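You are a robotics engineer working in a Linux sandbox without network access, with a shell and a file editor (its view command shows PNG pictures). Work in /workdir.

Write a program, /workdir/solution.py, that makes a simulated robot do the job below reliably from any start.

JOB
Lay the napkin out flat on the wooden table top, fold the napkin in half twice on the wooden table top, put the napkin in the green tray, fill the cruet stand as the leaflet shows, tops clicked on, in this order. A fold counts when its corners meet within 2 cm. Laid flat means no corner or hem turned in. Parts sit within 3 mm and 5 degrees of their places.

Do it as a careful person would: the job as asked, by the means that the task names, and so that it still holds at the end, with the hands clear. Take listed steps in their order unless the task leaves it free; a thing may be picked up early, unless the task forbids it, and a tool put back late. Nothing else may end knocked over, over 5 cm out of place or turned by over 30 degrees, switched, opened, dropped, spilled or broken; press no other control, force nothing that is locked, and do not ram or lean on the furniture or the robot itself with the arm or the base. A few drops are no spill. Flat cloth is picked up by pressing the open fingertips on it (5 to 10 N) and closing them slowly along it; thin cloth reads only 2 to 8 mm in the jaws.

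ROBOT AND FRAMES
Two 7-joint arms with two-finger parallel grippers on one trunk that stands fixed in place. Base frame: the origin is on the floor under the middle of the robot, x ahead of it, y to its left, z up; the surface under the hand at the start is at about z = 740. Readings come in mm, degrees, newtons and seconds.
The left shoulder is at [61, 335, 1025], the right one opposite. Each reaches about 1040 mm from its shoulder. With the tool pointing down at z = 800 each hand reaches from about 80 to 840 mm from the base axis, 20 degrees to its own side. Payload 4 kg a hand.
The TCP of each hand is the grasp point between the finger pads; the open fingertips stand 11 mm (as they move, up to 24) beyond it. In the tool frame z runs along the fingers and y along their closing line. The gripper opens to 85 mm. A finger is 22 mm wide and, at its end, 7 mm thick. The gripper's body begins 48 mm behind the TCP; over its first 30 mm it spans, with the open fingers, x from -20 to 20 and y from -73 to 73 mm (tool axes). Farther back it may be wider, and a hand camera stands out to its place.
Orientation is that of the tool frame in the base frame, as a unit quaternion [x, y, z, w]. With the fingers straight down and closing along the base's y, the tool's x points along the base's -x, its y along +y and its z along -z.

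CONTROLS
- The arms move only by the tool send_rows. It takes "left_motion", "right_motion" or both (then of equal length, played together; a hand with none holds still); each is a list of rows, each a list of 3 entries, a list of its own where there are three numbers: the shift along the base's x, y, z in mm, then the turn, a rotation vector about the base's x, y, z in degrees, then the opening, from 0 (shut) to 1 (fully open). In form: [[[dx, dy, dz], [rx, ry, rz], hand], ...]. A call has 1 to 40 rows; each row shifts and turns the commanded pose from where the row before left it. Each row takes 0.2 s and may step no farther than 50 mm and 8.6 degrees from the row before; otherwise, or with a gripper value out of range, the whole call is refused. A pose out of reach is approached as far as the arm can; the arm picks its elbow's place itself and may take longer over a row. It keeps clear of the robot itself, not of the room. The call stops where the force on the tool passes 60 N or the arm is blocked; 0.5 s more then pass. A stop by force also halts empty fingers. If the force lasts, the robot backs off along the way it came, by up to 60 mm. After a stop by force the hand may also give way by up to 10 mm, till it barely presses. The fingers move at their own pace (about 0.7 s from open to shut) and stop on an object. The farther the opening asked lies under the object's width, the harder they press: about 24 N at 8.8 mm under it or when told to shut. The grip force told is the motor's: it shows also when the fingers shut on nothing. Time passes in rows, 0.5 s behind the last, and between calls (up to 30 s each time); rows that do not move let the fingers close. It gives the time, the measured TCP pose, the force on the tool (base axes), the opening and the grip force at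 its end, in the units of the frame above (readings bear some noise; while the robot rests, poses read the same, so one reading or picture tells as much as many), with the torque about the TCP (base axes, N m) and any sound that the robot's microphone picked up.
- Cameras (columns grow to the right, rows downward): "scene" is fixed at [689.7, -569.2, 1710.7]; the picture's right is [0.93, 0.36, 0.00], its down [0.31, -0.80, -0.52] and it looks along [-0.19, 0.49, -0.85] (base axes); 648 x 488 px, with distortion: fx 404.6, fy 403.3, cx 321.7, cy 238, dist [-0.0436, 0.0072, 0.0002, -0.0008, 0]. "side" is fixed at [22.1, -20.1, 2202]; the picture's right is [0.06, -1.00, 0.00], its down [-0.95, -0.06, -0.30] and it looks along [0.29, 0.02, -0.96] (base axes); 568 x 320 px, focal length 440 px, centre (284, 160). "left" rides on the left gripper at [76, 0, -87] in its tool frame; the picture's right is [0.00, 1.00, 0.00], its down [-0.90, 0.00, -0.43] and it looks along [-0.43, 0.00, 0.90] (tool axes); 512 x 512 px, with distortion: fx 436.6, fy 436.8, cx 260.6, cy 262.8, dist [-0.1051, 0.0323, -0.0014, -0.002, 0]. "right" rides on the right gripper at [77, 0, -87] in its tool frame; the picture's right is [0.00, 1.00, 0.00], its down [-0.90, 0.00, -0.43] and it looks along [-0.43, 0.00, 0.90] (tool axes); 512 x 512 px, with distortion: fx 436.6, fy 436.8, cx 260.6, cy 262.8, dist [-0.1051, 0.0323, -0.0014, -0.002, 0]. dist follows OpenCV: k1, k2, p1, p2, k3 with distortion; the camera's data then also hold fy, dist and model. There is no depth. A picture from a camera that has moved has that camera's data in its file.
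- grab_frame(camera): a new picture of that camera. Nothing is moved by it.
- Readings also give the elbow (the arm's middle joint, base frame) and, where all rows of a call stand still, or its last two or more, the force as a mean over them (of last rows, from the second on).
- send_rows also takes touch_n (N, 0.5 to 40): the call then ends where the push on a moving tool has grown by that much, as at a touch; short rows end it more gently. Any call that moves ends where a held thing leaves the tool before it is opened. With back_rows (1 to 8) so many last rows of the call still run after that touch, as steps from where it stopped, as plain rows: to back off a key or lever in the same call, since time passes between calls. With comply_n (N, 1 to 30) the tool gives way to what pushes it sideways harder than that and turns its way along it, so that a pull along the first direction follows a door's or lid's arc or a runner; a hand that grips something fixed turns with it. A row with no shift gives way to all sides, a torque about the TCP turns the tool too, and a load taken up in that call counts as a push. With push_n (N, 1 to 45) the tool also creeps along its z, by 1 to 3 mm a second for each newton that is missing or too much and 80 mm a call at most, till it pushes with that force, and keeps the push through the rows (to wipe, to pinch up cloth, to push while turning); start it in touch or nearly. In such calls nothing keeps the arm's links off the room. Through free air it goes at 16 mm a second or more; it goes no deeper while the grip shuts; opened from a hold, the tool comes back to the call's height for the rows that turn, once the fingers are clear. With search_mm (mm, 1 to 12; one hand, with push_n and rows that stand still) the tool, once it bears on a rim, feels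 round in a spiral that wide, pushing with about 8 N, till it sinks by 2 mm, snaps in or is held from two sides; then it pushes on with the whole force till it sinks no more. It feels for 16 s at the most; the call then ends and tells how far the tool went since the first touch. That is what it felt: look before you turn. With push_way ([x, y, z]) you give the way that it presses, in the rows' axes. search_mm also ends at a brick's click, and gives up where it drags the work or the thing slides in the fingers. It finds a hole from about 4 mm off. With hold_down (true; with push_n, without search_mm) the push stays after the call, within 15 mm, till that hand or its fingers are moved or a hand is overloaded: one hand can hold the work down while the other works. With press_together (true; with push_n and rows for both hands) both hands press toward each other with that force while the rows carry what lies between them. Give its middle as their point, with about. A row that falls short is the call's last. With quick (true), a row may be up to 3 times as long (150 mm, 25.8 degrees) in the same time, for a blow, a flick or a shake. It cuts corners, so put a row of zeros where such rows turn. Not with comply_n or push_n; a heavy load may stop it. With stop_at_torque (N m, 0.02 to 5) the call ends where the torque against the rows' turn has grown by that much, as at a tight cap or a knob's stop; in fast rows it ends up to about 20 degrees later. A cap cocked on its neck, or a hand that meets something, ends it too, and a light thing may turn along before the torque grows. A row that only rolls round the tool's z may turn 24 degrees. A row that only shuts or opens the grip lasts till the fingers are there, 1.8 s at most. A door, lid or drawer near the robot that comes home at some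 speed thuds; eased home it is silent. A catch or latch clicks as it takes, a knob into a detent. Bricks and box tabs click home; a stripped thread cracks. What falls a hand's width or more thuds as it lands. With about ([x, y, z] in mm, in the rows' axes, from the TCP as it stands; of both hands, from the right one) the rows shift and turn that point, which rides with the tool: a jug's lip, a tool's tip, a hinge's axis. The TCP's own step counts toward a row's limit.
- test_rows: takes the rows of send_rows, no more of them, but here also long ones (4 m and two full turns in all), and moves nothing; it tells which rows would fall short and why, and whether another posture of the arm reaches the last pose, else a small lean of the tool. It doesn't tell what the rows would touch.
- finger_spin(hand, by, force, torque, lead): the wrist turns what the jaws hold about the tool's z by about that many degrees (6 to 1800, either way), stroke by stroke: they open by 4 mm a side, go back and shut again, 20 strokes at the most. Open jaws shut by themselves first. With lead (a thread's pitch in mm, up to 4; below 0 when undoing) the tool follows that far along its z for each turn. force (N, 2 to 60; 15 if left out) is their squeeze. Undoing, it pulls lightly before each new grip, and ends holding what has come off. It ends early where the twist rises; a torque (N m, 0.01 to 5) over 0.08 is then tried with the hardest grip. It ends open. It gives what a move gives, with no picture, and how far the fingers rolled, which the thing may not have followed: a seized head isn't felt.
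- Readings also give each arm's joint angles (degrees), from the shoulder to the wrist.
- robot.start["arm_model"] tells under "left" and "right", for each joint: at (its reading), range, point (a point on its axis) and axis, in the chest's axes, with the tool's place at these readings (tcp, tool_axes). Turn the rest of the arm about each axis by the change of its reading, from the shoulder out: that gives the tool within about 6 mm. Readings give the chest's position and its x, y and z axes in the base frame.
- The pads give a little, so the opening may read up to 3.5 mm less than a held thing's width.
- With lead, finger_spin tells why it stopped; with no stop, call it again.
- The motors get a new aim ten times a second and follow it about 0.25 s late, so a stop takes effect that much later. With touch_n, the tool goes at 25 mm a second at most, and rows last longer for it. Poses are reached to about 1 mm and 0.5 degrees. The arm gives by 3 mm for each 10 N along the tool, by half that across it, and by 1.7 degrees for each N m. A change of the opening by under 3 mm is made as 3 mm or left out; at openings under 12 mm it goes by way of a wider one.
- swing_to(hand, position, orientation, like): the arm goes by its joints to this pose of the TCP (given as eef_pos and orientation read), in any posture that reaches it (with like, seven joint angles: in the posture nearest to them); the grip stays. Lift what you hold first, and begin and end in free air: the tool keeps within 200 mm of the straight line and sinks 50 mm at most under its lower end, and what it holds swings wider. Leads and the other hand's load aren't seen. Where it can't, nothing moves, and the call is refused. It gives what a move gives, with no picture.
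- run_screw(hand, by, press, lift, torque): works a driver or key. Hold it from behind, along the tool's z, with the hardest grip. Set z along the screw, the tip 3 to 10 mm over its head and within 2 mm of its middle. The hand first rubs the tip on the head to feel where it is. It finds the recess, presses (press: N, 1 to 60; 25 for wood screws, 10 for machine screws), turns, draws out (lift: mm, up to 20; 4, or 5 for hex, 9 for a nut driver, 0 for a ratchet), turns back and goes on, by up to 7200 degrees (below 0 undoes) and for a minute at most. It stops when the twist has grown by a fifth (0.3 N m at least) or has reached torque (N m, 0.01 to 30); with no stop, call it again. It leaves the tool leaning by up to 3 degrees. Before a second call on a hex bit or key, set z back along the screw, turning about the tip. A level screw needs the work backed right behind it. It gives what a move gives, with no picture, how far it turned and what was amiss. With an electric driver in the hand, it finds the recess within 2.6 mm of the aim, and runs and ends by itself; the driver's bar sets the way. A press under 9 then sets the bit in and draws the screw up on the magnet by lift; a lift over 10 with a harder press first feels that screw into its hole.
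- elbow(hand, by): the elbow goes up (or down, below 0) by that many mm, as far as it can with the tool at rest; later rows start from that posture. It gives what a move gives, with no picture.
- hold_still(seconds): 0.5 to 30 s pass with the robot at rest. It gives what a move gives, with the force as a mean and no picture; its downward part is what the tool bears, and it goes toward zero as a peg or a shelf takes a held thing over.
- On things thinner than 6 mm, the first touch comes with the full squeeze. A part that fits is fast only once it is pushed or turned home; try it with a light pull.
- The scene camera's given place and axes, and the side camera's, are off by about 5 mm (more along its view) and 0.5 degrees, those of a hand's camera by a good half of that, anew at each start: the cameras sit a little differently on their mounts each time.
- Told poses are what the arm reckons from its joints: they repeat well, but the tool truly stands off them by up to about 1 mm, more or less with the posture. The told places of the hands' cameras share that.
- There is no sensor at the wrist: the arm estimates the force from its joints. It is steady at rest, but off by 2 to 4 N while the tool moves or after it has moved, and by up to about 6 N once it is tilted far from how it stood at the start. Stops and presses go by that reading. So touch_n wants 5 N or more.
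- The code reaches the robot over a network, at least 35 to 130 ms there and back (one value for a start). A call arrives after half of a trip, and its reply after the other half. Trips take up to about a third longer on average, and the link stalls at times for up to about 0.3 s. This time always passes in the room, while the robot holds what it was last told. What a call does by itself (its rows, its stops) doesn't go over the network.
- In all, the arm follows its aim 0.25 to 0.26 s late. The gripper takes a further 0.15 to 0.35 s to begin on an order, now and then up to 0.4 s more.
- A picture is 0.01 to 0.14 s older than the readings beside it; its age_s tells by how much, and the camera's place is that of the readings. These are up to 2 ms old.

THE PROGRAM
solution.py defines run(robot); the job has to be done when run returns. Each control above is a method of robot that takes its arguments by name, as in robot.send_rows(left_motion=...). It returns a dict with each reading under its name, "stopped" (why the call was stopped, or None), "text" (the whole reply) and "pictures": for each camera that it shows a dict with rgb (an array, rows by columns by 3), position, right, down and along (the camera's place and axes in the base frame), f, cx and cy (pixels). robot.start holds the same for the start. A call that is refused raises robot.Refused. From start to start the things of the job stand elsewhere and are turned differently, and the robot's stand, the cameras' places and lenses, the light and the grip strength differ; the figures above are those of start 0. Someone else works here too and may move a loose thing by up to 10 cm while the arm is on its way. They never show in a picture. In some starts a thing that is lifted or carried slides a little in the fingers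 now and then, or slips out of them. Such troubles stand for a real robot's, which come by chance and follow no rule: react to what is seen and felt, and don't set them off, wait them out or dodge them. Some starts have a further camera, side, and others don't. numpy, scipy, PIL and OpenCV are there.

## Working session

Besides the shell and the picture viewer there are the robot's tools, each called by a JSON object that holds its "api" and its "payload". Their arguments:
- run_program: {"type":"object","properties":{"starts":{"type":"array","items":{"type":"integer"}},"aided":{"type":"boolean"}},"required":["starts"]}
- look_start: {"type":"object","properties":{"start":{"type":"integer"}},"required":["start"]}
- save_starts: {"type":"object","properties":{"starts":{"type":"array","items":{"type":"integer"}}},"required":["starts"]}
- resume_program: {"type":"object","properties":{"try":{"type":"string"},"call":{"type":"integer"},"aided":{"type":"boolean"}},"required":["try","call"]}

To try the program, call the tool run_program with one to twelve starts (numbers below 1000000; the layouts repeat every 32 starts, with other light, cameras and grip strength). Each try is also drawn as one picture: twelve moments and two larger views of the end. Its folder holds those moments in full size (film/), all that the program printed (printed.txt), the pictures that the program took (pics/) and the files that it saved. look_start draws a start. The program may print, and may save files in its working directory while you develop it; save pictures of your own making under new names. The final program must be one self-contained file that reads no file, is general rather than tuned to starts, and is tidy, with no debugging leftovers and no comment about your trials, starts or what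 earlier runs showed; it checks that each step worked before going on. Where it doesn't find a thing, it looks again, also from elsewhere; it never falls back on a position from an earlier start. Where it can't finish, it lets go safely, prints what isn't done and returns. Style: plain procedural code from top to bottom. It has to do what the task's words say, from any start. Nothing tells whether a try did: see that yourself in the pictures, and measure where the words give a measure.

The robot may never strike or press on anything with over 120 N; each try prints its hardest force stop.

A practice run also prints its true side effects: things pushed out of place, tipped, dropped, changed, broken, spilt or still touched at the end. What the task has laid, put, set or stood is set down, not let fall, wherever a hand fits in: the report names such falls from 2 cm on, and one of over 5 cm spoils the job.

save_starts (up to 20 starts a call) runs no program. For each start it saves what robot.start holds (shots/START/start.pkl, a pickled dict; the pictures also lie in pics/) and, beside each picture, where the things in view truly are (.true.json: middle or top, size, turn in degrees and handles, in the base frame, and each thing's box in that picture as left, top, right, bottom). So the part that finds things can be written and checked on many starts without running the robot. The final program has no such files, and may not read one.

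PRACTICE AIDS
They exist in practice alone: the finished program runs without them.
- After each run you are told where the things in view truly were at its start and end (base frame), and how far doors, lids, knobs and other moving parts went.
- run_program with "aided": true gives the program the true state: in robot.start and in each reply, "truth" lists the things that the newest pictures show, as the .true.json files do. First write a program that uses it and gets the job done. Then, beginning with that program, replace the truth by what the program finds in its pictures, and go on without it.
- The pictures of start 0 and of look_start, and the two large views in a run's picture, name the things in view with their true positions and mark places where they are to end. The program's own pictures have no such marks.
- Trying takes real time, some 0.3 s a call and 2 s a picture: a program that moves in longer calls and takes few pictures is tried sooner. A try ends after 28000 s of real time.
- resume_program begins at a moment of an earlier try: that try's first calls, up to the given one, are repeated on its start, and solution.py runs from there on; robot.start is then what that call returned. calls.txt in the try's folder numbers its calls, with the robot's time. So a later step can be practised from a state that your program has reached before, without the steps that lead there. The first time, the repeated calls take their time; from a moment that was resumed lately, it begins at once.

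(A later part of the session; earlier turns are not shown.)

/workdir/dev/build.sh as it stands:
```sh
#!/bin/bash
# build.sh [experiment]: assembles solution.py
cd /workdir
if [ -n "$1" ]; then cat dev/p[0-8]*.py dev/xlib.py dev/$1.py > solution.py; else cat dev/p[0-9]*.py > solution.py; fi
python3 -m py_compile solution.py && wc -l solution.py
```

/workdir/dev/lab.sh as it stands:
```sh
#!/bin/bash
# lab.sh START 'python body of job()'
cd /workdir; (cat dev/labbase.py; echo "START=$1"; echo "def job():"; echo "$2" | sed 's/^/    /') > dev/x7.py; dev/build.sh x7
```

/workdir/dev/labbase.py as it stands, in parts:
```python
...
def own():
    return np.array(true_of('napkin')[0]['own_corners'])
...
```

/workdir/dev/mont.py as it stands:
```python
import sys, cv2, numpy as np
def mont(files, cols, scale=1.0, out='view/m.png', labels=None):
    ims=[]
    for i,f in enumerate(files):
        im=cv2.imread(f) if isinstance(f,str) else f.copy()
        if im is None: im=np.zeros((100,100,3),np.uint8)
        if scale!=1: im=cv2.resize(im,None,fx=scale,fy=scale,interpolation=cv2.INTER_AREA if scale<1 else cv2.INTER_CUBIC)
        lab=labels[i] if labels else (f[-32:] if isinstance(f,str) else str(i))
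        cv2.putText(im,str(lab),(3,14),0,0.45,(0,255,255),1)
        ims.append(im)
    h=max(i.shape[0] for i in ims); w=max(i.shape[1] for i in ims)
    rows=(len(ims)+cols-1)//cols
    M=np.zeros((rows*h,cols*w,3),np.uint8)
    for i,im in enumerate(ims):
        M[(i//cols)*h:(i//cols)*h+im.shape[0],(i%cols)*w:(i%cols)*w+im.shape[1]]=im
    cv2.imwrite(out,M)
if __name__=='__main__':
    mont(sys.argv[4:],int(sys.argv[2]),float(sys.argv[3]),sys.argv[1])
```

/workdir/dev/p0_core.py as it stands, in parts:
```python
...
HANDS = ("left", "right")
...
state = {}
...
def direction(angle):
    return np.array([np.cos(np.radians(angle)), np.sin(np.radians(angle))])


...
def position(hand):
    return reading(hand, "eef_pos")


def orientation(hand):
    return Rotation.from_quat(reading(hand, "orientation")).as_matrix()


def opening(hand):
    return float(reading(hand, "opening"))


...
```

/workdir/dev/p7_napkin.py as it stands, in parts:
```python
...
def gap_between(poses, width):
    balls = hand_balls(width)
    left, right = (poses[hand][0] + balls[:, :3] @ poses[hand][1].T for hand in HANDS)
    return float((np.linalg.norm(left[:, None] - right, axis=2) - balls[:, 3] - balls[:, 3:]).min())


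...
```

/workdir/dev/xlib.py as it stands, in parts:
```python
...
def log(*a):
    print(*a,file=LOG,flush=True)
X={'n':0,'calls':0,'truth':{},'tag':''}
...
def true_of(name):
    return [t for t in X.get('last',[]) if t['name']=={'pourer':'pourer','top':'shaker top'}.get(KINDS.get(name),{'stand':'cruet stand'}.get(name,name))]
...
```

```bash
cd /workdir; cat dev/p0_core.py dev/xlib.py; ls runs/040_start149
```

```text
import cv2
import numpy as np
from scipy import ndimage, optimize
from scipy.spatial.transform import Rotation

# All lengths are in mm and all angles in degrees, in the base frame.
HANDS = ("left", "right")
SHOULDER = {"left": np.array([61.0, 335.0, 1025.0]), "right": np.array([61.0, -335.0, 1025.0])}
UP = np.array([0.0, 0.0, 1.0])
FULL_OPENING = 85.0
CAMERA_IN_TOOL = np.array([76.5, 0.0, -87.0])
CAMERA_PITCH = 25.4
UPPER_ARM, FOREARM, TOOL_LENGTH = 420.8, 314.3, 310.0
ARM_REACH = (258.0, 716.0)

# What the program knows: the robot, its last reply, the grips asked for and all that was seen.
state = {}


class Unfinished(Exception):
    """A step of the job could not be done."""


class Lost(Exception):
    """The hand missed a thing, or no longer has it."""


# ---------------------------------------------------------------- geometry

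def unit(vector):
    vector = np.asarray(vector, float)
    return vector / max(np.linalg.norm(vector), 1e-9)


def heading(vector):
    return np.degrees(np.arctan2(vector[1], vector[0]))


def direction(angle):
    return np.array([np.cos(np.radians(angle)), np.sin(np.radians(angle))])


def wrap(angle, period=360.0):
    return (angle + period / 2) % period - period / 2


def at_height(xy, z):
    return np.array([xy[0], xy[1], z], float)


def distance(a, b):
    return float(np.linalg.norm(np.asarray(a)[:2] - np.asarray(b)[:2]))


def turn(rotation_vector):
    return Rotation.from_rotvec(rotation_vector, degrees=True).as_matrix()


def turn_between(first, second):
    return Rotation.from_matrix(second @ first.T).as_rotvec(degrees=True)


def tool_axes(yaw, lean=(0.0, 0.0)):
    """Fingers down with the camera on the side `yaw`, then tipped so that they point along `lean`."""
    return turn([lean[1], -lean[0], 0.0]) @ turn([0.0, 0.0, yaw]) @ np.diag([1.0, -1.0, -1.0])


def yaw_and_lean(axes):
    lean = unit(axes[:2, 2]) * np.degrees(np.arccos(np.clip(-axes[2, 2], -1, 1)))
    return heading(turn([-lean[1], lean[0], 0.0]) @ axes[:, 0]), lean


def bearing(hand, point):
    """The yaw at which the wrist is in the middle of its range."""
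    return heading(np.asarray(point)[:2] - SHOULDER[hand][:2])


def arm_shape(hand, point, axes):
    """The wrist's distance from the shoulder, and how far the upper arm leans out with the elbow at its highest."""
    wrist = point - TOOL_LENGTH * axes[:, 2] - SHOULDER[hand]
    reach = np.linalg.norm(wrist)
    spread = np.arccos(min((UPPER_ARM ** 2 + reach ** 2 - FOREARM ** 2) / (2 * UPPER_ARM * reach), 1.0))
    return reach, np.degrees(np.arccos(wrist[2] / reach) - spread)


def wrist_in_range(hand, point, axes, slack=0.0):
    """The upper arm has to stay leaning out: upright, it lets the shoulder wind round to its end stop."""
    reach, leaning = arm_shape(hand, point, axes)
    return ARM_REACH[0] - slack < reach < ARM_REACH[1] + slack and leaning > 10 - slack / 2


def comfortable(hand, point, axes):
    """Whether a pose lies well within the arm's range."""
    return wrist_in_range(hand, point, axes) and abs(wrap(yaw_and_lean(axes)[0] - bearing(hand, point))) <= 135


def eased(hand, point, axes):
    """The pose with the fingers leaning as much farther out or in as the arm's reach asks."""
    outward = direction(bearing(hand, point))
    for angle in sorted(range(-45, 60, 3), key=abs):
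        leaning = turn([outward[1] * angle, -outward[0] * angle, 0.0]) @ axes
        if wrist_in_range(hand, point, leaning):
            return point, leaning
    return point, axes


# ---------------------------------------------------------------- motion

def reading(hand, name):
    return np.array(state["reply"][f"{hand}_{name}"], float)


def position(hand):
    return reading(hand, "eef_pos")


def orientation(hand):
    return Rotation.from_quat(reading(hand, "orientation")).as_matrix()


def opening(hand):
    return float(reading(hand, "opening"))


def wound_yaw(hand):
    """The hand's yaw, with the full turn that its last joint stands in."""
    model = state["robot"].start["arm_model"][hand]
    sense = -np.sign(np.dot(model["axis"][6], model["tool_axes"][2]))
    rough = sense * reading(hand, "joint angles")[6] + bearing(hand, position(hand))
    return rough + wrap(yaw_and_lean(orientation(hand))[0] - rough)


def posture(hand, point, axes):
    """A pose as six numbers that can be blended without passing the wrist's end stop."""
    yaw, lean = yaw_and_lean(axes)
    return np.r_[point, bearing(hand, point) + wrap(yaw - bearing(hand, point)), lean]


def route(stops, speed=45.0, origin=None):
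    """Poses along straight lines through stops {hand: (point, axes)}, from an origin or from where the hands are."""
    here = {hand: posture(hand, *origin[hand]) if origin else
            np.r_[position(hand), wound_yaw(hand), yaw_and_lean(orientation(hand))[1]] for hand in stops[0]}
    paths = {hand: [] for hand in here}
    turn_rate = min(8.0, speed / 3 + 1)
    for stop in stops:
        steps = {hand: posture(hand, *pose) - here[hand] for hand, pose in stop.items()}
        count = int(max(max(np.linalg.norm(step[:3]) / speed, np.linalg.norm(step[3:]) / turn_rate)
                        for step in steps.values())) + 1
        for hand, step in steps.items():
            values = here[hand] + np.outer(np.arange(1, count + 1) / count, step)
            paths[hand] += [(value[:3], tool_axes(value[3], value[4:])) for value in values]
            here[hand] = values[-1]
    return paths


def path_to(goals, speed=45.0):
    return route([goals], speed)


def rows_along(paths):
    motions = {}
    for hand, path in paths.items():
        poses = [(position(hand), orientation(hand))] + list(path)
        motions[f"{hand}_motion"] = [
            [(b[0] - a[0]).tolist(), turn_between(a[1], b[1]).tolist(), state["grip"][hand] / FULL_OPENING]
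            for a, b in zip(poses, poses[1:])]
    return motions


def send(motions, **options):
    """Plays rows of any number; returns why they were stopped, or None."""
    for first in range(0, len(next(iter(motions.values()))), 40):
        part = {name: rows[first:first + 40] for name, rows in motions.items()}
        state["reply"] = state["robot"].send_rows(**part, **options)
        state["clicks"] += any(line.startswith("heard") and "snap" in line for line in state["reply"]["text"].splitlines())
        if state["reply"]["stopped"]:
            break
    return state["reply"]["stopped"]


def follow(paths, **options):
    return send(rows_along(paths), **options)


def move(hand, point, axes=None, speed=45.0, **options):
    axes = orientation(hand) if axes is None else axes
    return follow(path_to({hand: (np.asarray(point, float), axes)}, speed), **options)


def shift(hands, step, speed=45.0, **options):
    return follow(path_to({hand: (position(hand) + step, orientation(hand)) for hand in hands}, speed), **options)


def stands_at(hand, point, axes):
    return np.linalg.norm(position(hand) - point) < 4 and np.linalg.norm(turn_between(orientation(hand), axes)) < 3


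def raise_elbow(hand, droop=45.0):
    """Brings the elbow back up where it has sunk to one side."""
    highest = SHOULDER[hand][2] + UPPER_ARM * np.cos(np.radians(arm_shape(hand, position(hand), orientation(hand))[1]))
    if highest - reading(hand, "elbow")[2] > droop:
        state["reply"] = state["robot"].elbow(hand=hand, by=float(highest - reading(hand, "elbow")[2]))


def in_reach(paths):
    sparse = {hand: path[::-(len(path) // 40 + 1)][::-1] for hand, path in paths.items()}
    motions = rows_along(sparse)
    return "fall short" not in state["robot"].test_rows(**motions)["text"]


def set_grip(hands, widths, **options):
    """Takes the fingers through the given openings while the hands stand still."""
    still = [0.0, 0.0, 0.0]
    rows = [[still, still, float(width) / FULL_OPENING] for width in widths]
    state["grip"].update({hand: float(widths[-1]) for hand in hands})
    return send({f"{hand}_motion": rows for hand in hands}, **options)


def fingertip_reach(width):
    """How far the fingertips stand beyond the TCP at an opening."""
    return float(np.interp(width, [0, 20, 35, 50, 65, 75, 85], [24.4, 24.2, 23.3, 21.5, 18.5, 15.4, 11.0]))


# ---------------------------------------------------------------- cameras

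def project(picture, points):
    """Pixel places of points."""
    offset = np.asarray(points, float) - picture["position"]
    depth = np.maximum(offset @ picture["along"], 1.0)
    x = np.clip(offset @ picture["right"] / depth, -1.2, 1.2)
    y = np.clip(offset @ picture["down"] / depth, -1.2, 1.2)
    k1, k2, p1, p2, k3 = picture.get("dist", np.zeros(5))
    r = x * x + y * y
    scale = 1 + r * (k1 + r * (k2 + r * k3))
    return np.stack([picture["cx"] + picture["f"] * (x * scale + 2 * p1 * x * y + p2 * (r + 2 * x * x)),
                     picture["cy"] + picture.get("fy", picture["f"]) * (y * scale + p1 * (r + 2 * y * y) + 2 * p2 * x * y)], -1)


def sight_lines(picture, pixels):
    """Unit vectors from the camera through pixels."""
    matrix = np.array([[picture["f"], 0, picture["cx"]], [0, picture.get("fy", picture["f"]), picture["cy"]], [0, 0, 1]])
    flat = cv2.undistortPoints(np.asarray(pixels, float).reshape(-1, 1, 2), matrix,
                               np.asarray(picture.get("dist", np.zeros(5)), float)).reshape(-1, 2)
    lines = np.outer(flat[:, 0], picture["right"]) + np.outer(flat[:, 1], picture["down"]) + picture["along"]
    return lines / np.linalg.norm(lines, axis=1, keepdims=True)


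def on_level(picture, pixels, z):
    """Where the sight lines through pixels meet the level z."""
    lines = sight_lines(picture, pixels)
    return picture["position"] + lines * ((z - picture["position"][2]) / lines[:, 2:])


def looking_down(camera_point, yaw=0.0, lean=(0.0, 0.0)):
    """The hand's pose that puts its camera at a point, looking down but for `lean`."""
    axes = turn([lean[1], -lean[0], 0.0]) @ tool_axes(yaw, direction(yaw) * CAMERA_PITCH)
    return camera_point - axes @ CAMERA_IN_TOOL, axes


import time, json, traceback
LOG=open('log.txt','w'); JL=open('joints.txt','w')
np.set_printoptions(suppress=True,linewidth=170,precision=1)
def log(*a):
    print(*a,file=LOG,flush=True)
X={'n':0,'calls':0,'truth':{},'tag':''}
class Spy:
    def __init__(s,robot): s.r=robot; s.start=robot.start; s.Refused=robot.Refused
    def __getattr__(s,name):
        def call(**k):
            r=getattr(s.r,name)(**k); X['calls']+=1
            if 'right_eef_pos' in r: print(X['calls'],name,r['clock'],*(f"{h[0]} {np.round(r[h+'_eef_pos'])} {np.round(r[h+'_joint angles'])}" for h in HANDS),file=JL,flush=True)
            if name=='grab_frame':
                X['n']+=1; h=k['camera']; p=r['pictures'][h]; f=f"x{X['n']:03d}_{X['tag']}"; X['file']=f
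                cv2.imwrite(f+'.png',p['rgb'][:,:,::-1]); d={a:(v.tolist() if hasattr(v,'tolist') else v) for a,v in p.items() if a!='rgb'}
                if h in HANDS: d.update(hand=h,tcp=position(h).tolist(),axes=orientation(h).tolist(),opening=opening(h))
                d['truth']=X['last']=r.get('truth') or []; json.dump(d,open(f+'.json','w'))
            elif name=='send_rows':
                hs=[h for h in HANDS if h+'_motion' in k]; o={a:v for a,v in k.items() if 'motion' not in a}
                extra=[l for l in r['text'].split('\n') if l.startswith(('heard','the right tool','the left tool')) or 'short' in l]
                if o or r['stopped'] or extra or X.get('all') or (len(k[hs[0]+'_motion'])==1 and not any(k[hs[0]+'_motion'][0][0])):
                    log(f"    c{X['calls']} t{r['clock']:.0f}",*(f"{h[0]}{np.array(r[h+'_eef_pos'])} F{np.array(r[h+'_contact_force']).round()} o{r[h+'_opening']}" for h in hs),o or '',(r['stopped'] or '').split(':',1)[-1][:46],[e[:130] for e in extra] or '',reading(hs[0],'joint angles').round() if 'short' in r['text'] else '')
            elif name=='test_rows' and 'fall short' in r['text']: log('    test:',r['text'][:170].replace('\n',' ').replace('(1 is at the shoulder)',''),reading([h for h in HANDS if h+'_motion' in k][0],'joint angles').round())
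            elif name=='elbow': log('    elbow',reading(k['hand'],'joint angles').round(),'->',np.round(r[k['hand']+'_joint angles']))
            return r
        return call
def true_of(name):
    return [t for t in X.get('last',[]) if t['name']=={'pourer':'pourer','top':'shaker top'}.get(KINDS.get(name),{'stand':'cruet stand'}.get(name,name))]
def short(a):
    if isinstance(a,dict): return a.get('name','{}')
    if isinstance(a,(float,np.floating)): return f'{a:.0f}'
    return a if isinstance(a,(str,int,bool)) else ''
def trace(name,after=None):
    f=globals()[name]
    def g(*a,**k):
        old=X['tag']; X['tag']=(name+'-'+str(short(a[0]) if a else '')).replace(' ','-').strip('-')
        if not after: log(f"{name} {' '.join(str(short(x)) for x in a)} c{X['calls']} t{state['reply']['clock']:.0f}")
        try: r=f(*a,**k)
        except Lost: log('  LOST in',name); raise
        finally: X['tag']=old
        if after: after(r,*a)
        return r
    g.__name__=name; globals()[name]=g
def a_locate(r,name,yaw):
    s=state[name]; c=s['foot']+s['axis']*height_of(name)/2; T=true_of(name); t=min(T,key=lambda t:distance(t['centre'],c)) if T else None
    log('  locate',name,X['file'][:4],c.round(),f"tilt {tilt_of(s['axis']):.0f} to {heading(s['axis']):.0f} s{s['score']:.2f}",*(('err',c-t['centre'],'tilt',t['tilt']) if t else ()))
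def a_stand(r,yaw,*a):
    s=state['stand']; T=true_of('stand')
    log('  stand',X['file'][:4],s['foot'].round(),f"s{s['score']:.2f}",*(('err',s['foot']+13*UP-T[0]['centre'],round(wrap(s['yaw']-T[0]['yaw'],90),1)) if T else ()))
    if not a and state['placed']:
        n=state['placed'][-1]; c=seat_of(n)+UP*height_of(n)/2; T=true_of(n)
        if T: t=min(T,key=lambda t:distance(t['centre'],c)); log('  PLACED',n,'true-seat',t['centre']-c,'tilt',t['tilt'])
def a_take(r,name,up): log('  took',name,*(('foot',r['foot'],'pitch',round(np.degrees(np.arctan2(r['axis'][0],-r['axis'][2]))),'gf',state['reply']['right_gripper_force']) if r else ('NONE',)))
def xinit(robot):
    state.update(robot=Spy(robot),reply=robot.start,cameras={},placed=[],clicks=0,random=np.random.default_rng(0),grip={h:(85.0 if robot.start[h+'_opening']>80 else 0.0 if robot.start[h+'_opening']<9 else robot.start[h+'_opening']) for h in HANDS})
    for n in('survey','set_aside','lay_ready','recover','mount','park_stand','fit_in','press_home','first_look'): trace(n)
    trace('locate',a_locate); trace('locate_stand',a_stand); trace('take',a_take); trace('sits_in_place',lambda r,n:log('  sits',n,r)); before('let_go',lambda:'held' in state and 'stand' in state and log('  depth',round(foot_height(state['held'])-seat_of(state['held']['name'])[2],1))); X['t0']=time.time()
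def guarded(f,*a):
    try: f(*a); log('DONE',f.__name__,f"t{state['reply']['clock']:.0f} real {time.time()-X['t0']:.0f}"); return True
    except Unfinished as e: log('UNFINISHED',f.__name__,e)
    except Exception: log('CRASH',traceback.format_exc()[-900:])

def plan_png(shape,tag,marks=()):
    p=shape['picture']; o=np.arange(-200,200,1.0); mid=(shape['outline'].min(0)+shape['outline'].max(0))/2; P=np.stack(np.meshgrid(mid[0]-o,mid[1]-o,[741.],indexing='ij'),-1)[:,:,0]
    im=cv2.remap(p['rgb'][:,:,::-1].copy(),project(p,P).astype(np.float32),None,cv2.INTER_CUBIC); px=lambda q:(int(round(mid[1]-q[1]+200)),int(round(mid[0]-q[0]+200)))
    for q in shape['outline'][::5]: cv2.circle(im,px(q),0,(255,255,0),-1)
    for i,q in enumerate(shape['truth'].get('own_corners',[])): cv2.putText(im,str(i),px(q),0,0.45,(255,0,0),2); cv2.circle(im,px(q),2,(255,0,0),-1)
    for a,b,col in marks: cv2.line(im,px(a),px(b),col,2)
    cv2.putText(im,tag,(4,392),0,0.6,(0,255,255),2); cv2.imwrite(shape['file'],im)
def a_see(shape,*a):
    T=true_of('napkin'); t=shape['truth']=T[0] if T else {}; c,sides,stray=as_rectangle(shape); shape['file']='n'+X['file'][1:4]+'.png'; X['shape']=shape
    C=np.array(t.get('own_corners',np.zeros((4,3)))); d=lambda i,j:round(distance(C[i],C[j])); D=sorted(d(i,j) for i in range(4) for j in range(i))
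    shape['tag']=f"{t.get('lies_open')} "+(f"gap {D[-1]}" if D[-1]<60 else f"gaps {D[0]},{D[1]}" if D[1]<60 else '')+f" st{stray:.0f}"; plan_png(shape,shape['tag'])
    log('  SEE',shape['file'],shape['tag'],'sides',sides.round(),'z',C[:,2]-740,'top',t.get('top_z'),'mid',c.mean(0).round())
def a_pinch(r,poses,width,*a):
    log('  pinch',width,*(f"{h[0]} yaw {yaw_and_lean(p[1])[0]:.0f} lean {np.linalg.norm(yaw_and_lean(p[1])[1]):.0f} o{opening(h)}" for h,p in poses.items()))
    if 'shape' in X: plan_png(X['shape'],X['shape']['tag'],[((p[0]+p[1][:,2]*24-p[1][:,1]*width/2),(p[0]+p[1][:,2]*24+p[1][:,1]*width/2),(0,255,0) if h=='left' else (255,0,255)) for h,p in poses.items()])
def a_corners(r,*a): log('  corners',*(f"{k['score']:.2f}{k['red']}:{np.argmin(D)}/{D.min():.0f}".replace(', ','') for k in r[:5] for D in [np.linalg.norm(np.array(X['shape']['truth'].get('own_corners',np.zeros((4,3))))[:,:2]-k['point'],axis=1)]))
def a_lay(r,start,end,floor,hang,angle,span,turns,lag=0):
    log('  laid',start.round(),end.round(),f'span {span:.0f}',*(f"{h[0]} o{opening(h)} err {np.linalg.norm(position(h)-pair_at(end,floor+6,angle,span,turns)[h][0]):.0f}" for h in turns))
    pass
def napkin_traces():
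    for n in('spread','smooth','fetch_napkin','fold_first','fold_second','put_in_tray','uncover_stand'): trace(n)
    trace('see_napkin',a_see); trace('pinch_up',a_pinch); trace('known_corners',a_corners); trace('lay_down',a_lay); trace('corners_meet',a_meet)
    trace('choose_holds',lambda r,*a:log('  holds',r and ''.join('C' if 'corner' in h else 'a' for h in r['holds'].values())+f" span {r['span']:.0f} way {r['way']} angle {r['angle']:.0f}"))
    trace('locate_tray',lambda r:log('  tray',state['tray']))
def a_meet(r,shape):
    c=as_rectangle(shape)[0]; L=shape['outline'][np.linalg.norm(shape['outline']-c[0],axis=1)<60]; o=heading(c[0]-c[2])
    log('  MEET',bool(r),shape['tag'],[round(distance(*L[np.argmax(L@direction(o+np.array([-a,a])),axis=0)])) for a in (27,31,35)] if len(L) else '',(np.array(shape['truth'].get('own_corners',np.zeros((4,3))))-[0,0,740]).astype(int).tolist())

def resumed(robot,board,tray,leaflet):
    r=robot.hold_still(seconds=0.5); robot.start.update({k:v for k,v in r.items() if k not in robot.start})
    robot.start.setdefault('arm_model',{'left':{'axis':[[0,0,-1]]*7,'tool_axes':[[0,0,-1]]*3},'right':{'axis':[[0,0,1]]*7,'tool_axes':[[0,0,-1]]*3}})
    xinit(robot); napkin_traces(); state['reply']=r
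    for k,v in (('board',board),('tray',tray),('leaflet',leaflet)): state[k]={'foot':np.array([v[0],v[1],740.]),'yaw':v[2]}
def peek(tag,cams=('scene',)):
    for c in cams: X['tag']=tag+'-'+c; state['robot'].grab_frame(camera=c)
    T=true_of('napkin')
    if T: C=np.array(T[0]['own_corners']); log('  PEEK',tag,X['file'][:4],(C-[0,0,740]).astype(int).tolist(),'top',T[0]['top_z'],[opening(h) for h in HANDS])
def before(name,f):
    g=globals()[name]; globals()[name]=lambda *a,**k:(f(),g(*a,**k))[1]
def after(name,f):
    g=globals()[name]; globals()[name]=lambda *a,**k:(g(*a,**k),f())[0]
calls.txt
film
film.png
joints.txt
log.txt
n001.png
n010.png
pics
printed.txt
solution.py
x001_see_napkin.json
x001_see_napkin.png
x002_strip-scene.json
x002_strip-scene.png
x003_over-left.json
x003_over-left.png
x004_pinched-left.json
x004_pinched-left.png
x005_over-right.json
x005_over-right.png
x006_pinched-right.json
x006_pinched-right.png
x007_hang2-right.json
x007_hang2-right.png
x008_hang2-scene.json
x008_hang2-scene.png
x009_laid2-right.json
x009_laid2-right.png
x010_see_napkin.json
x010_see_napkin.png
x011_FOLDED-scene.json
x011_FOLDED-scene.png
```

```bash
cd /workdir
cat >> dev/labbase.py <<'E'
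def look(tag,cams=('scene','left','right')):
    for c in cams: X['tag']=tag+'-'+c; state['robot'].grab_frame(camera=c)
    if not true_of('napkin'): return log('  AT',tag,'unseen')
    log('  AT',tag,X['file'][:4],*(f"{n}{(c-[0,0,740]).round().astype(int).tolist()}".replace(' ','') for n,c in zip('ABCD',own()[X['ply']])),*(f"{h[0]}{(position(h)+orientation(h)[:,2]*24-[0,0,740]).round().astype(int).tolist()}o{opening(h)}".replace(' ','') for h in HANDS),f"gap {gap_between({h:(position(h),orientation(h)) for h in HANDS},20):.0f} c{X['calls']}")
def cs(a): return direction(a)
E
dev/lab.sh 149 '
S=see_napkin(work_middle()+[0,60]); c=as_rectangle(S)[0]; C,M=c[1],c[2]; u=unit(M-C); a0=heading(u)-90; e=direction(a0); log(c.round().tolist())
inner,width=40,54
pose=tip_pose("left",at_height(M-e*14-u*(inner-width/2),TABLE+2),a0,0,-4,fingers=fingertip_reach(width)+.7)
pinch({"left":pose},width,-u); look("pinched",("left",))
hold=M-e*14-u*inner; phi=50; d=direction(a0+180-phi); n=direction(a0+90-phi); a,h=(hold-C)@d,(hold-C)@n
follow(route([{"left":tip_pose("left",at_height(C+d*a+n*h*cs(t)[0],TABLE+6+h*cs(t)[1]),a0-phi*t/90,25*t/90)} for t in (30,60,90)],15))
look("flap",("scene","left"))
p,A=tip_pose("right",at_height(C+d*36,TABLE+3),a0-phi,-25); log("lean",yaw_and_lean(A))
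come_over({"right":(p-A[:,2]*60,A)},50,10); look("over",("right",))
move("right",p,A,speed=12); look("on",("right","left"))
set_grip(["right"],[35,20,10,0,0]); look("shut")
'
```

```text
2104 solution.py
```

{"api": "resume_program", "payload": {"try": "038_start149", "call": 105, "aided": true}}

```text
start 149: the program ran to its end; ended at 171 s after 6 calls; force stops 0; side effects: none; picture: runs/041_start149/film.png
truly, at the start (base frame, mm): napkin middle [448.0, -28.0, 754.0], its own corners [[425.0, 10.0, 741.0], [473.0, 49.0, 769.0], [588.0, -18.0, 741.0], [373.0, -118.0, 741.0]], 34% lying open; wooden table top top [685.0, -185.0, 740.0], turned -90.0 degrees; napkin tray top [458.0, 308.0, 745.0], turned -88.0 degrees; cruet stand middle [450.0, -285.0, 761.0], turned -90.0 degrees; oil cruet middle [557.0, -149.0, 794.0], turned -166.0 degrees; vinegar cruet middle [580.0, -523.0, 794.0], turned -85.0 degrees; cheese shaker middle [644.0, -231.0, 784.0], turned 170.0 degrees; chili shaker middle [562.0, -319.0, 784.0], turned 56.0 degrees; pourer middle [503.0, -527.0, 753.0], turned 74.0 degrees; pourer middle [440.0, -530.0, 753.0], turned 68.0 degrees; shaker top middle [549.0, -422.0, 756.0], turned 5.0 degrees; shaker top middle [764.0, -344.0, 748.0], turned -21.0 degrees; white serving board middle [525.0, -325.0, 744.0], turned -90.0 degrees; green tray middle [458.0, 308.0, 751.0], turned -88.0 degrees
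truly, at the end (base frame, mm): napkin middle [500.0, 53.0, 742.0], its own corners [[344.0, -20.0, 742.0], [347.0, -20.0, 741.0], [661.0, -20.0, 741.0], [657.0, -24.0, 742.0]], 50% lying open; wooden table top top [685.0, -185.0, 740.0], turned -90.0 degrees; napkin tray top [458.0, 308.0, 745.0], turned -88.0 degrees; cruet stand middle [450.0, -285.0, 761.0], turned -90.0 degrees; oil cruet middle [653.0, -319.0, 802.0], turned -166.0 degrees; vinegar cruet middle [580.0, -523.0, 794.0], turned -85.0 degrees; cheese shaker middle [638.0, -407.0, 784.0], turned 169.0 degrees; chili shaker middle [562.0, -319.0, 784.0], turned 56.0 degrees; pourer middle [503.0, -527.0, 753.0], turned 74.0 degrees; pourer middle [440.0, -530.0, 753.0], turned 68.0 degrees; shaker top middle [549.0, -422.0, 756.0], turned 5.0 degrees; shaker top middle [764.0, -344.0, 748.0], turned -21.0 degrees; white serving board middle [525.0, -325.0, 744.0], turned -90.0 degrees
  AT left x003 A[657,-24,2] B[661,-20,1] C[347,-20,1] D[344,-20,2] l[457,33,387]o85.2 r[481,-430,285]o85.2 gap 352 c5
CRASH File "solution.py", line 2093, in job
  File "solution.py", line 1983, in g
  File "solution.py", line 1450, in see_napkin
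  File "solution.py", line 1318, in napkin_shape
  File "solution.py", line 732, in plan_view
  File "solution.py", line 228, in project
TypeError: 'NoneType' object is not subscriptable
```

```bash
cd /workdir && sed -i 's/^def look(tag/def snap(tag/' dev/labbase.py && sed -i 's/look("/snap("/g; s/^def look(tag/def snap(tag/' dev/x7.py && dev/build.sh x7
```

```text
2104 solution.py
```

{"api": "resume_program", "payload": {"try": "038_start149", "call": 105, "aided": true}}

```text
start 149: the program ran to its end; ended at 200 s after 24 calls; force stops 0; side effects: napkin is still touched; picture: runs/042_start149/film.png
truly, at the start (base frame, mm): napkin middle [448.0, -28.0, 754.0], its own corners [[425.0, 10.0, 741.0], [473.0, 49.0, 769.0], [588.0, -18.0, 741.0], [373.0, -118.0, 741.0]], 34% lying open; wooden table top top [685.0, -185.0, 740.0], turned -90.0 degrees; napkin tray top [458.0, 308.0, 745.0], turned -88.0 degrees; cruet stand middle [450.0, -285.0, 761.0], turned -90.0 degrees; oil cruet middle [557.0, -149.0, 794.0], turned -166.0 degrees; vinegar cruet middle [580.0, -523.0, 794.0], turned -85.0 degrees; cheese shaker middle [644.0, -231.0, 784.0], turned 170.0 degrees; chili shaker middle [562.0, -319.0, 784.0], turned 56.0 degrees; pourer middle [503.0, -527.0, 753.0], turned 74.0 degrees; pourer middle [440.0, -530.0, 753.0], turned 68.0 degrees; shaker top middle [549.0, -422.0, 756.0], turned 5.0 degrees; shaker top middle [764.0, -344.0, 748.0], turned -21.0 degrees; white serving board middle [525.0, -325.0, 744.0], turned -90.0 degrees; green tray middle [458.0, 308.0, 751.0], turned -88.0 degrees
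truly, at the end (base frame, mm): napkin middle [501.0, 53.0, 752.0], its own corners [[354.0, -12.0, 742.0], [354.0, -12.0, 741.0], [667.0, -16.0, 741.0], [630.0, 13.0, 741.0]], 42% lying open; wooden table top top [685.0, -185.0, 740.0], turned -90.0 degrees; napkin tray top [458.0, 308.0, 745.0], turned -88.0 degrees; cruet stand middle [450.0, -285.0, 761.0], turned -90.0 degrees; oil cruet middle [653.0, -319.0, 802.0], turned -166.0 degrees; vinegar cruet middle [580.0, -523.0, 794.0], turned -85.0 degrees; cheese shaker middle [638.0, -407.0, 784.0], turned 169.0 degrees; chili shaker middle [562.0, -319.0, 784.0], turned 56.0 degrees; pourer middle [503.0, -527.0, 753.0], turned 74.0 degrees; pourer middle [440.0, -530.0, 753.0], turned 68.0 degrees; shaker top middle [549.0, -422.0, 756.0], turned 5.0 degrees; shaker top middle [764.0, -344.0, 748.0], turned -21.0 degrees; cruet leaflet middle [860.0, -68.0, 873.0], turned -78.0 degrees; green tray middle [458.0, 308.0, 751.0], turned -88.0 degrees; white serving board middle [525.0, -325.0, 744.0], turned -90.0 degrees
  SEE n001.png 0.5 gaps 3,6 st4 sides [316. 156. 316. 157.] z [2. 1. 1. 2.] top 753.0 mid [498.  56.]
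[[341.0, -23.0], [657.0, -21.0], [654.0, 135.0], [338.0, 134.0]]
  pinch 54 l yaw 1 lean 4 o2.4
  AT pinched x002 A[664,-7,2] B[664,-24,1] C[354,-12,1] D[353,-12,2] l[641,94,8]o2.4 r[481,-430,285]o85.2 gap 466 c10
  AT flap x004 A[654,24,11] B[667,-16,1] C[354,-12,1] D[354,-12,2] l[594,53,74]o2.4 r[481,-430,285]o85.2 gap 419 c13
lean (np.float64(-49.14162452386202), array([-16.4,  18.9]))
  AT over x005 A[654,24,11] B[667,-16,1] C[354,-12,1] D[354,-12,2] l[594,53,74]o2.4 r[649,-13,74]o50.4 gap 49 c16
  AT on x007 A[653,25,7] B[667,-16,1] C[354,-12,1] D[354,-12,2] l[594,53,74]o2.4 r[633,6,8]o50.4 gap 50 c19
  AT shut x010 A[630,13,1] B[667,-16,1] C[354,-12,1] D[354,-12,2] l[594,53,74]o2.4 r[633,6,7]o0.8 gap 50 c23
DONE job t200 real 136
```

```bash
cd /workdir && python dev/mont.py view/a.png 3 0.9 runs/042_start149/x002*.png runs/042_start149/x004*.png runs/042_start149/x005*.png runs/042_start149/x007*.png runs/042_start149/x009*.png runs/042_start149/x010*.png
```

```text
(no output)
```

View /workdir/view/a.png

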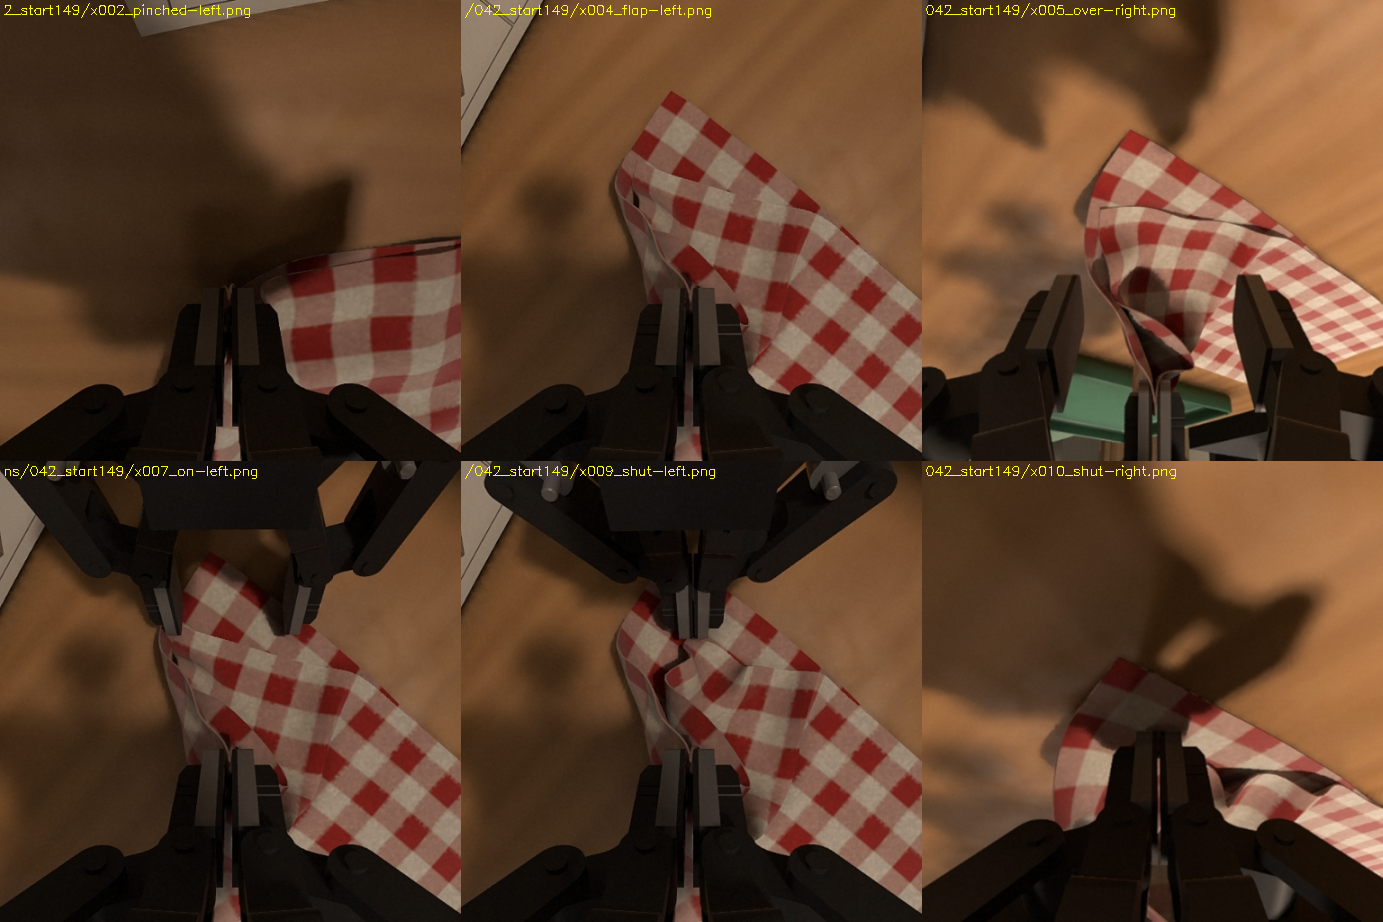

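```bash
cd /workdir; dev/lab.sh 149 '
C,M=np.array([657,-21.]),np.array([654,135.]); u=unit(M-C); a0=heading(u)-90; e=direction(a0)
width=36
pose=tip_pose("left",at_height(M-e*22-u*1,TABLE),a0+90,-6,0)
pinch({"left":pose},width); snap("pinched",("left",))
hold=M-e*20; phi=48; d=direction(a0+180-phi); n=direction(a0+90-phi); a,h=(hold-C)@d,(hold-C)@n
follow(route([{"left":tip_pose("left",at_height(C+d*a+n*h*cs(t)[0],TABLE+4+(h-10)*cs(t)[1]),a0+90+20*t/90,-6-14*t/90)} for t in (30,60,90)],15))
p,A=tip_pose("right",at_height(C+d*38,TABLE+3),a0-phi,-25)
come_over({"right":(p-A[:,2]*70,A)},56,10); snap("flap",("right",))
shift(["left"],UP*15,8); snap("flap15",("right",))
shift(["left"],UP*15,8); snap("flap30",("right",))
move("right",p,A,speed=12); snap("on",("right",))
set_grip(["right"],[35,20,10,0,0]); snap("shut",("scene","right"))
'
```

```text
2105 solution.py
```

{"api": "resume_program", "payload": {"try": "038_start149", "call": 105, "aided": true}}

```text
start 149: the program ran to its end; ended at 224 s after 23 calls; force stops 0; side effects: napkin is still touched; picture: runs/043_start149/film.png
truly, at the start (base frame, mm): napkin middle [448.0, -28.0, 754.0], its own corners [[425.0, 10.0, 741.0], [473.0, 49.0, 769.0], [588.0, -18.0, 741.0], [373.0, -118.0, 741.0]], 34% lying open; wooden table top top [685.0, -185.0, 740.0], turned -90.0 degrees; napkin tray top [458.0, 308.0, 745.0], turned -88.0 degrees; cruet stand middle [450.0, -285.0, 761.0], turned -90.0 degrees; oil cruet middle [557.0, -149.0, 794.0], turned -166.0 degrees; vinegar cruet middle [580.0, -523.0, 794.0], turned -85.0 degrees; cheese shaker middle [644.0, -231.0, 784.0], turned 170.0 degrees; chili shaker middle [562.0, -319.0, 784.0], turned 56.0 degrees; pourer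 middle [503.0, -527.0, 753.0], turned 74.0 degrees; pourer middle [440.0, -530.0, 753.0], turned 68.0 degrees; shaker top middle [549.0, -422.0, 756.0], turned 5.0 degrees; shaker top middle [764.0, -344.0, 748.0], turned -21.0 degrees; white serving board middle [525.0, -325.0, 744.0], turned -90.0 degrees; green tray middle [458.0, 308.0, 751.0], turned -88.0 degrees
truly, at the end (base frame, mm): napkin middle [508.0, 56.0, 742.0], its own corners [[350.0, -13.0, 742.0], [354.0, -13.0, 741.0], [667.0, -17.0, 741.0], [662.0, -16.0, 742.0]], 51% lying open; wooden table top top [685.0, -185.0, 740.0], turned -90.0 degrees; napkin tray top [458.0, 308.0, 745.0], turned -88.0 degrees; cruet stand middle [450.0, -285.0, 761.0], turned -90.0 degrees; oil cruet middle [653.0, -319.0, 802.0], turned -166.0 degrees; vinegar cruet middle [580.0, -523.0, 794.0], turned -85.0 degrees; cheese shaker middle [638.0, -407.0, 784.0], turned 169.0 degrees; chili shaker middle [562.0, -319.0, 784.0], turned 56.0 degrees; pourer middle [503.0, -527.0, 753.0], turned 74.0 degrees; pourer middle [440.0, -530.0, 753.0], turned 68.0 degrees; shaker top middle [549.0, -422.0, 756.0], turned 5.0 degrees; shaker top middle [764.0, -344.0, 748.0], turned -21.0 degrees; cruet leaflet middle [860.0, -68.0, 873.0], turned -78.0 degrees; green tray middle [458.0, 308.0, 751.0], turned -88.0 degrees; white serving board middle [525.0, -325.0, 744.0], turned -90.0 degrees
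  pinch 36 l yaw 91 lean 6 o0.0
  AT pinched x001 A[664,-13,2] B[668,-16,1] C[354,-13,1] D[350,-13,2] l[632,134,96]o24.0 r[481,-430,285]o85.2 gap 503 c9
  AT flap x002 A[664,-13,2] B[668,-16,1] C[354,-13,1] D[350,-13,2] l[569,73,88]o24.0 r[651,-16,82]o56.4 gap 99 c13
  AT flap15 x003 A[664,-13,2] B[668,-16,1] C[354,-13,1] D[350,-13,2] l[569,73,103]o24.0 r[651,-16,82]o56.4 gap 100 c15
  AT flap30 x004 A[664,-13,2] B[668,-16,1] C[354,-13,1] D[350,-13,2] l[570,73,118]o24.0 r[651,-16,82]o56.4 gap 104 c17
  AT on x005 A[664,-13,2] B[668,-16,1] C[354,-13,1] D[350,-13,2] l[569,73,118]o24.0 r[631,7,7]o56.4 gap 91 c19
  AT shut x007 A[662,-16,2] B[667,-17,1] C[354,-13,1] D[350,-13,2] l[569,73,118]o24.0 r[631,7,7]o0.0 gap 91 c22
DONE job t224 real 184
```

```bash
cd /workdir && python dev/mont.py view/a.png 3 0.8 runs/043_start149/x*left.png runs/043_start149/x*right.png
```

```text
(no output)
```

View /workdir/view/a.png

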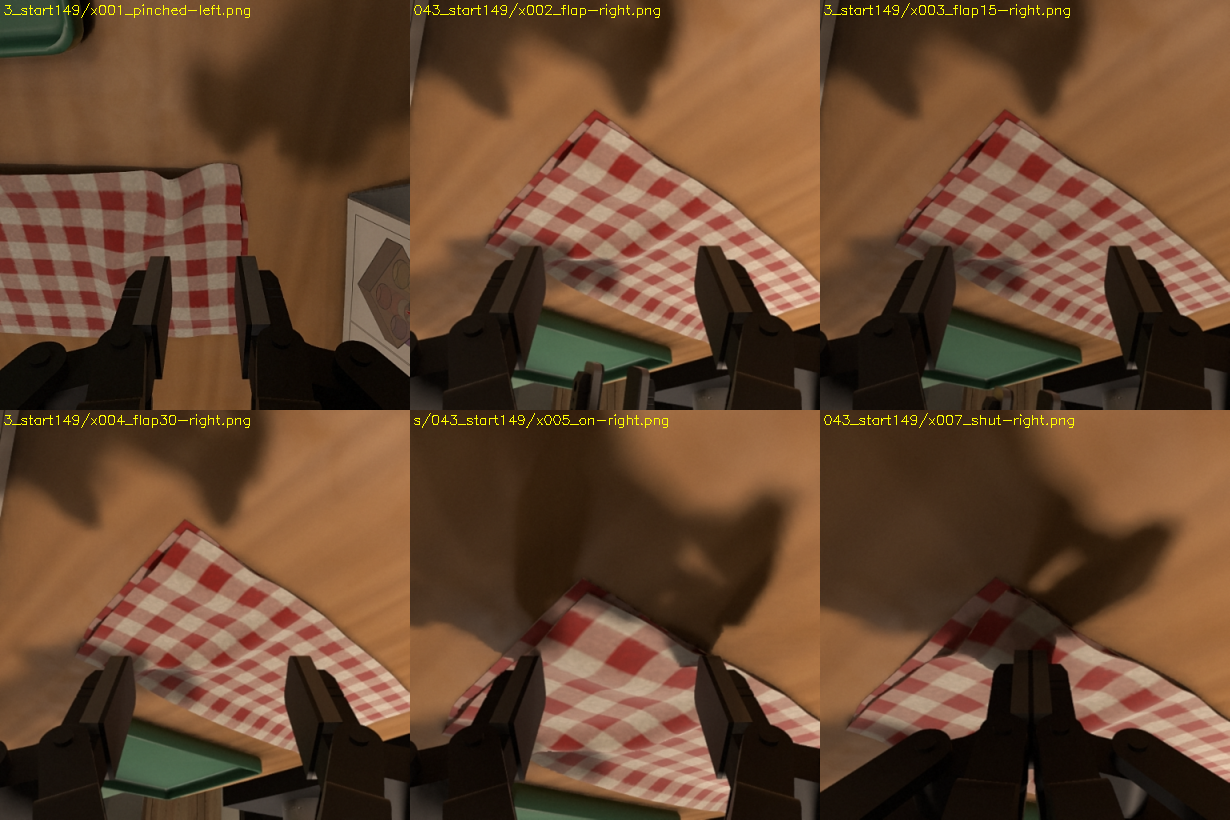

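```bash
cd /workdir && dev/lab.sh 149 '
C,M=np.array([657,-21.]),np.array([654,135.]); u=unit(M-C); a0=heading(u)-90; e=direction(a0)
width=42
pose=tip_pose("left",at_height(M-e*36-u*3,TABLE),a0+90,-6,0)
if not pinch({"left":pose},width): return
snap("pinched",("left",))
hold=M-e*36; phi=48; d=direction(a0+180-phi); n=direction(a0+90-phi); a,h=(hold-C)@d,(hold-C)@n
follow(route([{"left":tip_pose("left",at_height(C+d*a+n*h*cs(t)[0],TABLE+4+(h-10)*cs(t)[1]),a0+90+20*t/90,-6-14*t/90)} for t in (30,60,90)],15))
p,A=tip_pose("right",at_height(C+d*38,TABLE+3),a0-phi,-25)
come_over({"right":(p-A[:,2]*70,A)},56,10); snap("flap",("right",))
shift(["left"],UP*20,8); snap("flap20",("right",))
shift(["left"],UP*20,8); snap("flap40",("right",))
shift(["left"],UP*20,8); snap("flap60",("right",))
shift(["left"],UP*20,8); snap("flap80",("right",))
'
```

```text
2106 solution.py
```

{"api": "resume_program", "payload": {"try": "038_start149", "call": 105, "aided": true}}

```text
start 149: the program ran to its end; ended at 194 s after 9 calls; force stops 0; side effects: none; picture: runs/044_start149/film.png
truly, at the start (base frame, mm): napkin middle [448.0, -28.0, 754.0], its own corners [[425.0, 10.0, 741.0], [473.0, 49.0, 769.0], [588.0, -18.0, 741.0], [373.0, -118.0, 741.0]], 34% lying open; wooden table top top [685.0, -185.0, 740.0], turned -90.0 degrees; napkin tray top [458.0, 308.0, 745.0], turned -88.0 degrees; cruet stand middle [450.0, -285.0, 761.0], turned -90.0 degrees; oil cruet middle [557.0, -149.0, 794.0], turned -166.0 degrees; vinegar cruet middle [580.0, -523.0, 794.0], turned -85.0 degrees; cheese shaker middle [644.0, -231.0, 784.0], turned 170.0 degrees; chili shaker middle [562.0, -319.0, 784.0], turned 56.0 degrees; pourer middle [503.0, -527.0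, 753.0], turned 74.0 degrees; pourer middle [440.0, -530.0, 753.0], turned 68.0 degrees; shaker top middle [549.0, -422.0, 756.0], turned 5.0 degrees; shaker top middle [764.0, -344.0, 748.0], turned -21.0 degrees; white serving board middle [525.0, -325.0, 744.0], turned -90.0 degrees; green tray middle [458.0, 308.0, 751.0], turned -88.0 degrees
truly, at the end (base frame, mm): napkin middle [513.0, 62.0, 742.0], its own corners [[355.0, -4.0, 742.0], [357.0, -4.0, 741.0], [671.0, -15.0, 741.0], [667.0, -16.0, 742.0]], 50% lying open; wooden table top top [685.0, -185.0, 740.0], turned -90.0 degrees; napkin tray top [458.0, 308.0, 745.0], turned -88.0 degrees; cruet stand middle [450.0, -285.0, 761.0], turned -90.0 degrees; oil cruet middle [653.0, -319.0, 802.0], turned -166.0 degrees; vinegar cruet middle [580.0, -523.0, 794.0], turned -85.0 degrees; cheese shaker middle [638.0, -407.0, 784.0], turned 169.0 degrees; chili shaker middle [562.0, -319.0, 784.0], turned 56.0 degrees; pourer middle [503.0, -527.0, 753.0], turned 74.0 degrees; pourer middle [440.0, -530.0, 753.0], turned 68.0 degrees; shaker top middle [549.0, -422.0, 756.0], turned 5.0 degrees; shaker top middle [764.0, -344.0, 748.0], turned -21.0 degrees; green tray middle [458.0, 308.0, 751.0], turned -88.0 degrees; cruet leaflet middle [860.0, -68.0, 873.0], turned -78.0 degrees; white serving board middle [525.0, -325.0, 744.0], turned -90.0 degrees
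  pinch 42 l yaw 91 lean 6 o0.0
DONE job t194 real 96
```

```bash
cd /workdir && python dev/mont.py view/a.png 3 0.8 runs/044_start149/x*left.png runs/044_start149/x*right.png
```

```text
[ WARN:0@0.007] global loadsave.cpp:275 findDecoder imread_('runs/044_start149/x*left.png'): can't open/read file: check file path/integrity
[ WARN:0@0.008] global loadsave.cpp:275 findDecoder imread_('runs/044_start149/x*right.png'): can't open/read file: check file path/integrity
```

View /workdir/view/a.png

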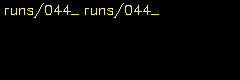

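```bash
cd /workdir; dev/lab.sh 149 '
C,M=np.array([657,-21.]),np.array([654,135.]); u=unit(M-C); a0=heading(u)-90; e=direction(a0)
width=38
pose=tip_pose("left",at_height(M-e*30-u*15,TABLE),a0+90,-14,0)
if not pinch({"left":pose},width): return
snap("pinched",("left",))
hold=M-e*30-u*10; phi=48; d=direction(a0+180-phi); n=direction(a0+90-phi); a,h=(hold-C)@d,(hold-C)@n
follow(route([{"left":tip_pose("left",at_height(C+d*a+n*h*cs(t)[0],TABLE+4+(h-10)*cs(t)[1]),a0+90+20*t/90,-14-6*t/90)} for t in (30,60,90)],15))
p,A=tip_pose("right",at_height(C+d*38,TABLE+3),a0-phi,-25)
come_over({"right":(p-A[:,2]*70,A)},56,10); snap("flap",("right",))
shift(["left"],UP*20,8); snap("flap20",("right",))
shift(["left"],UP*20,8); snap("flap40",("right",))
shift(["left"],UP*20,8); snap("flap60",("right",))
shift(["left"],UP*20,8); snap("flap80",("right",))
'
```

```text
2106 solution.py
```

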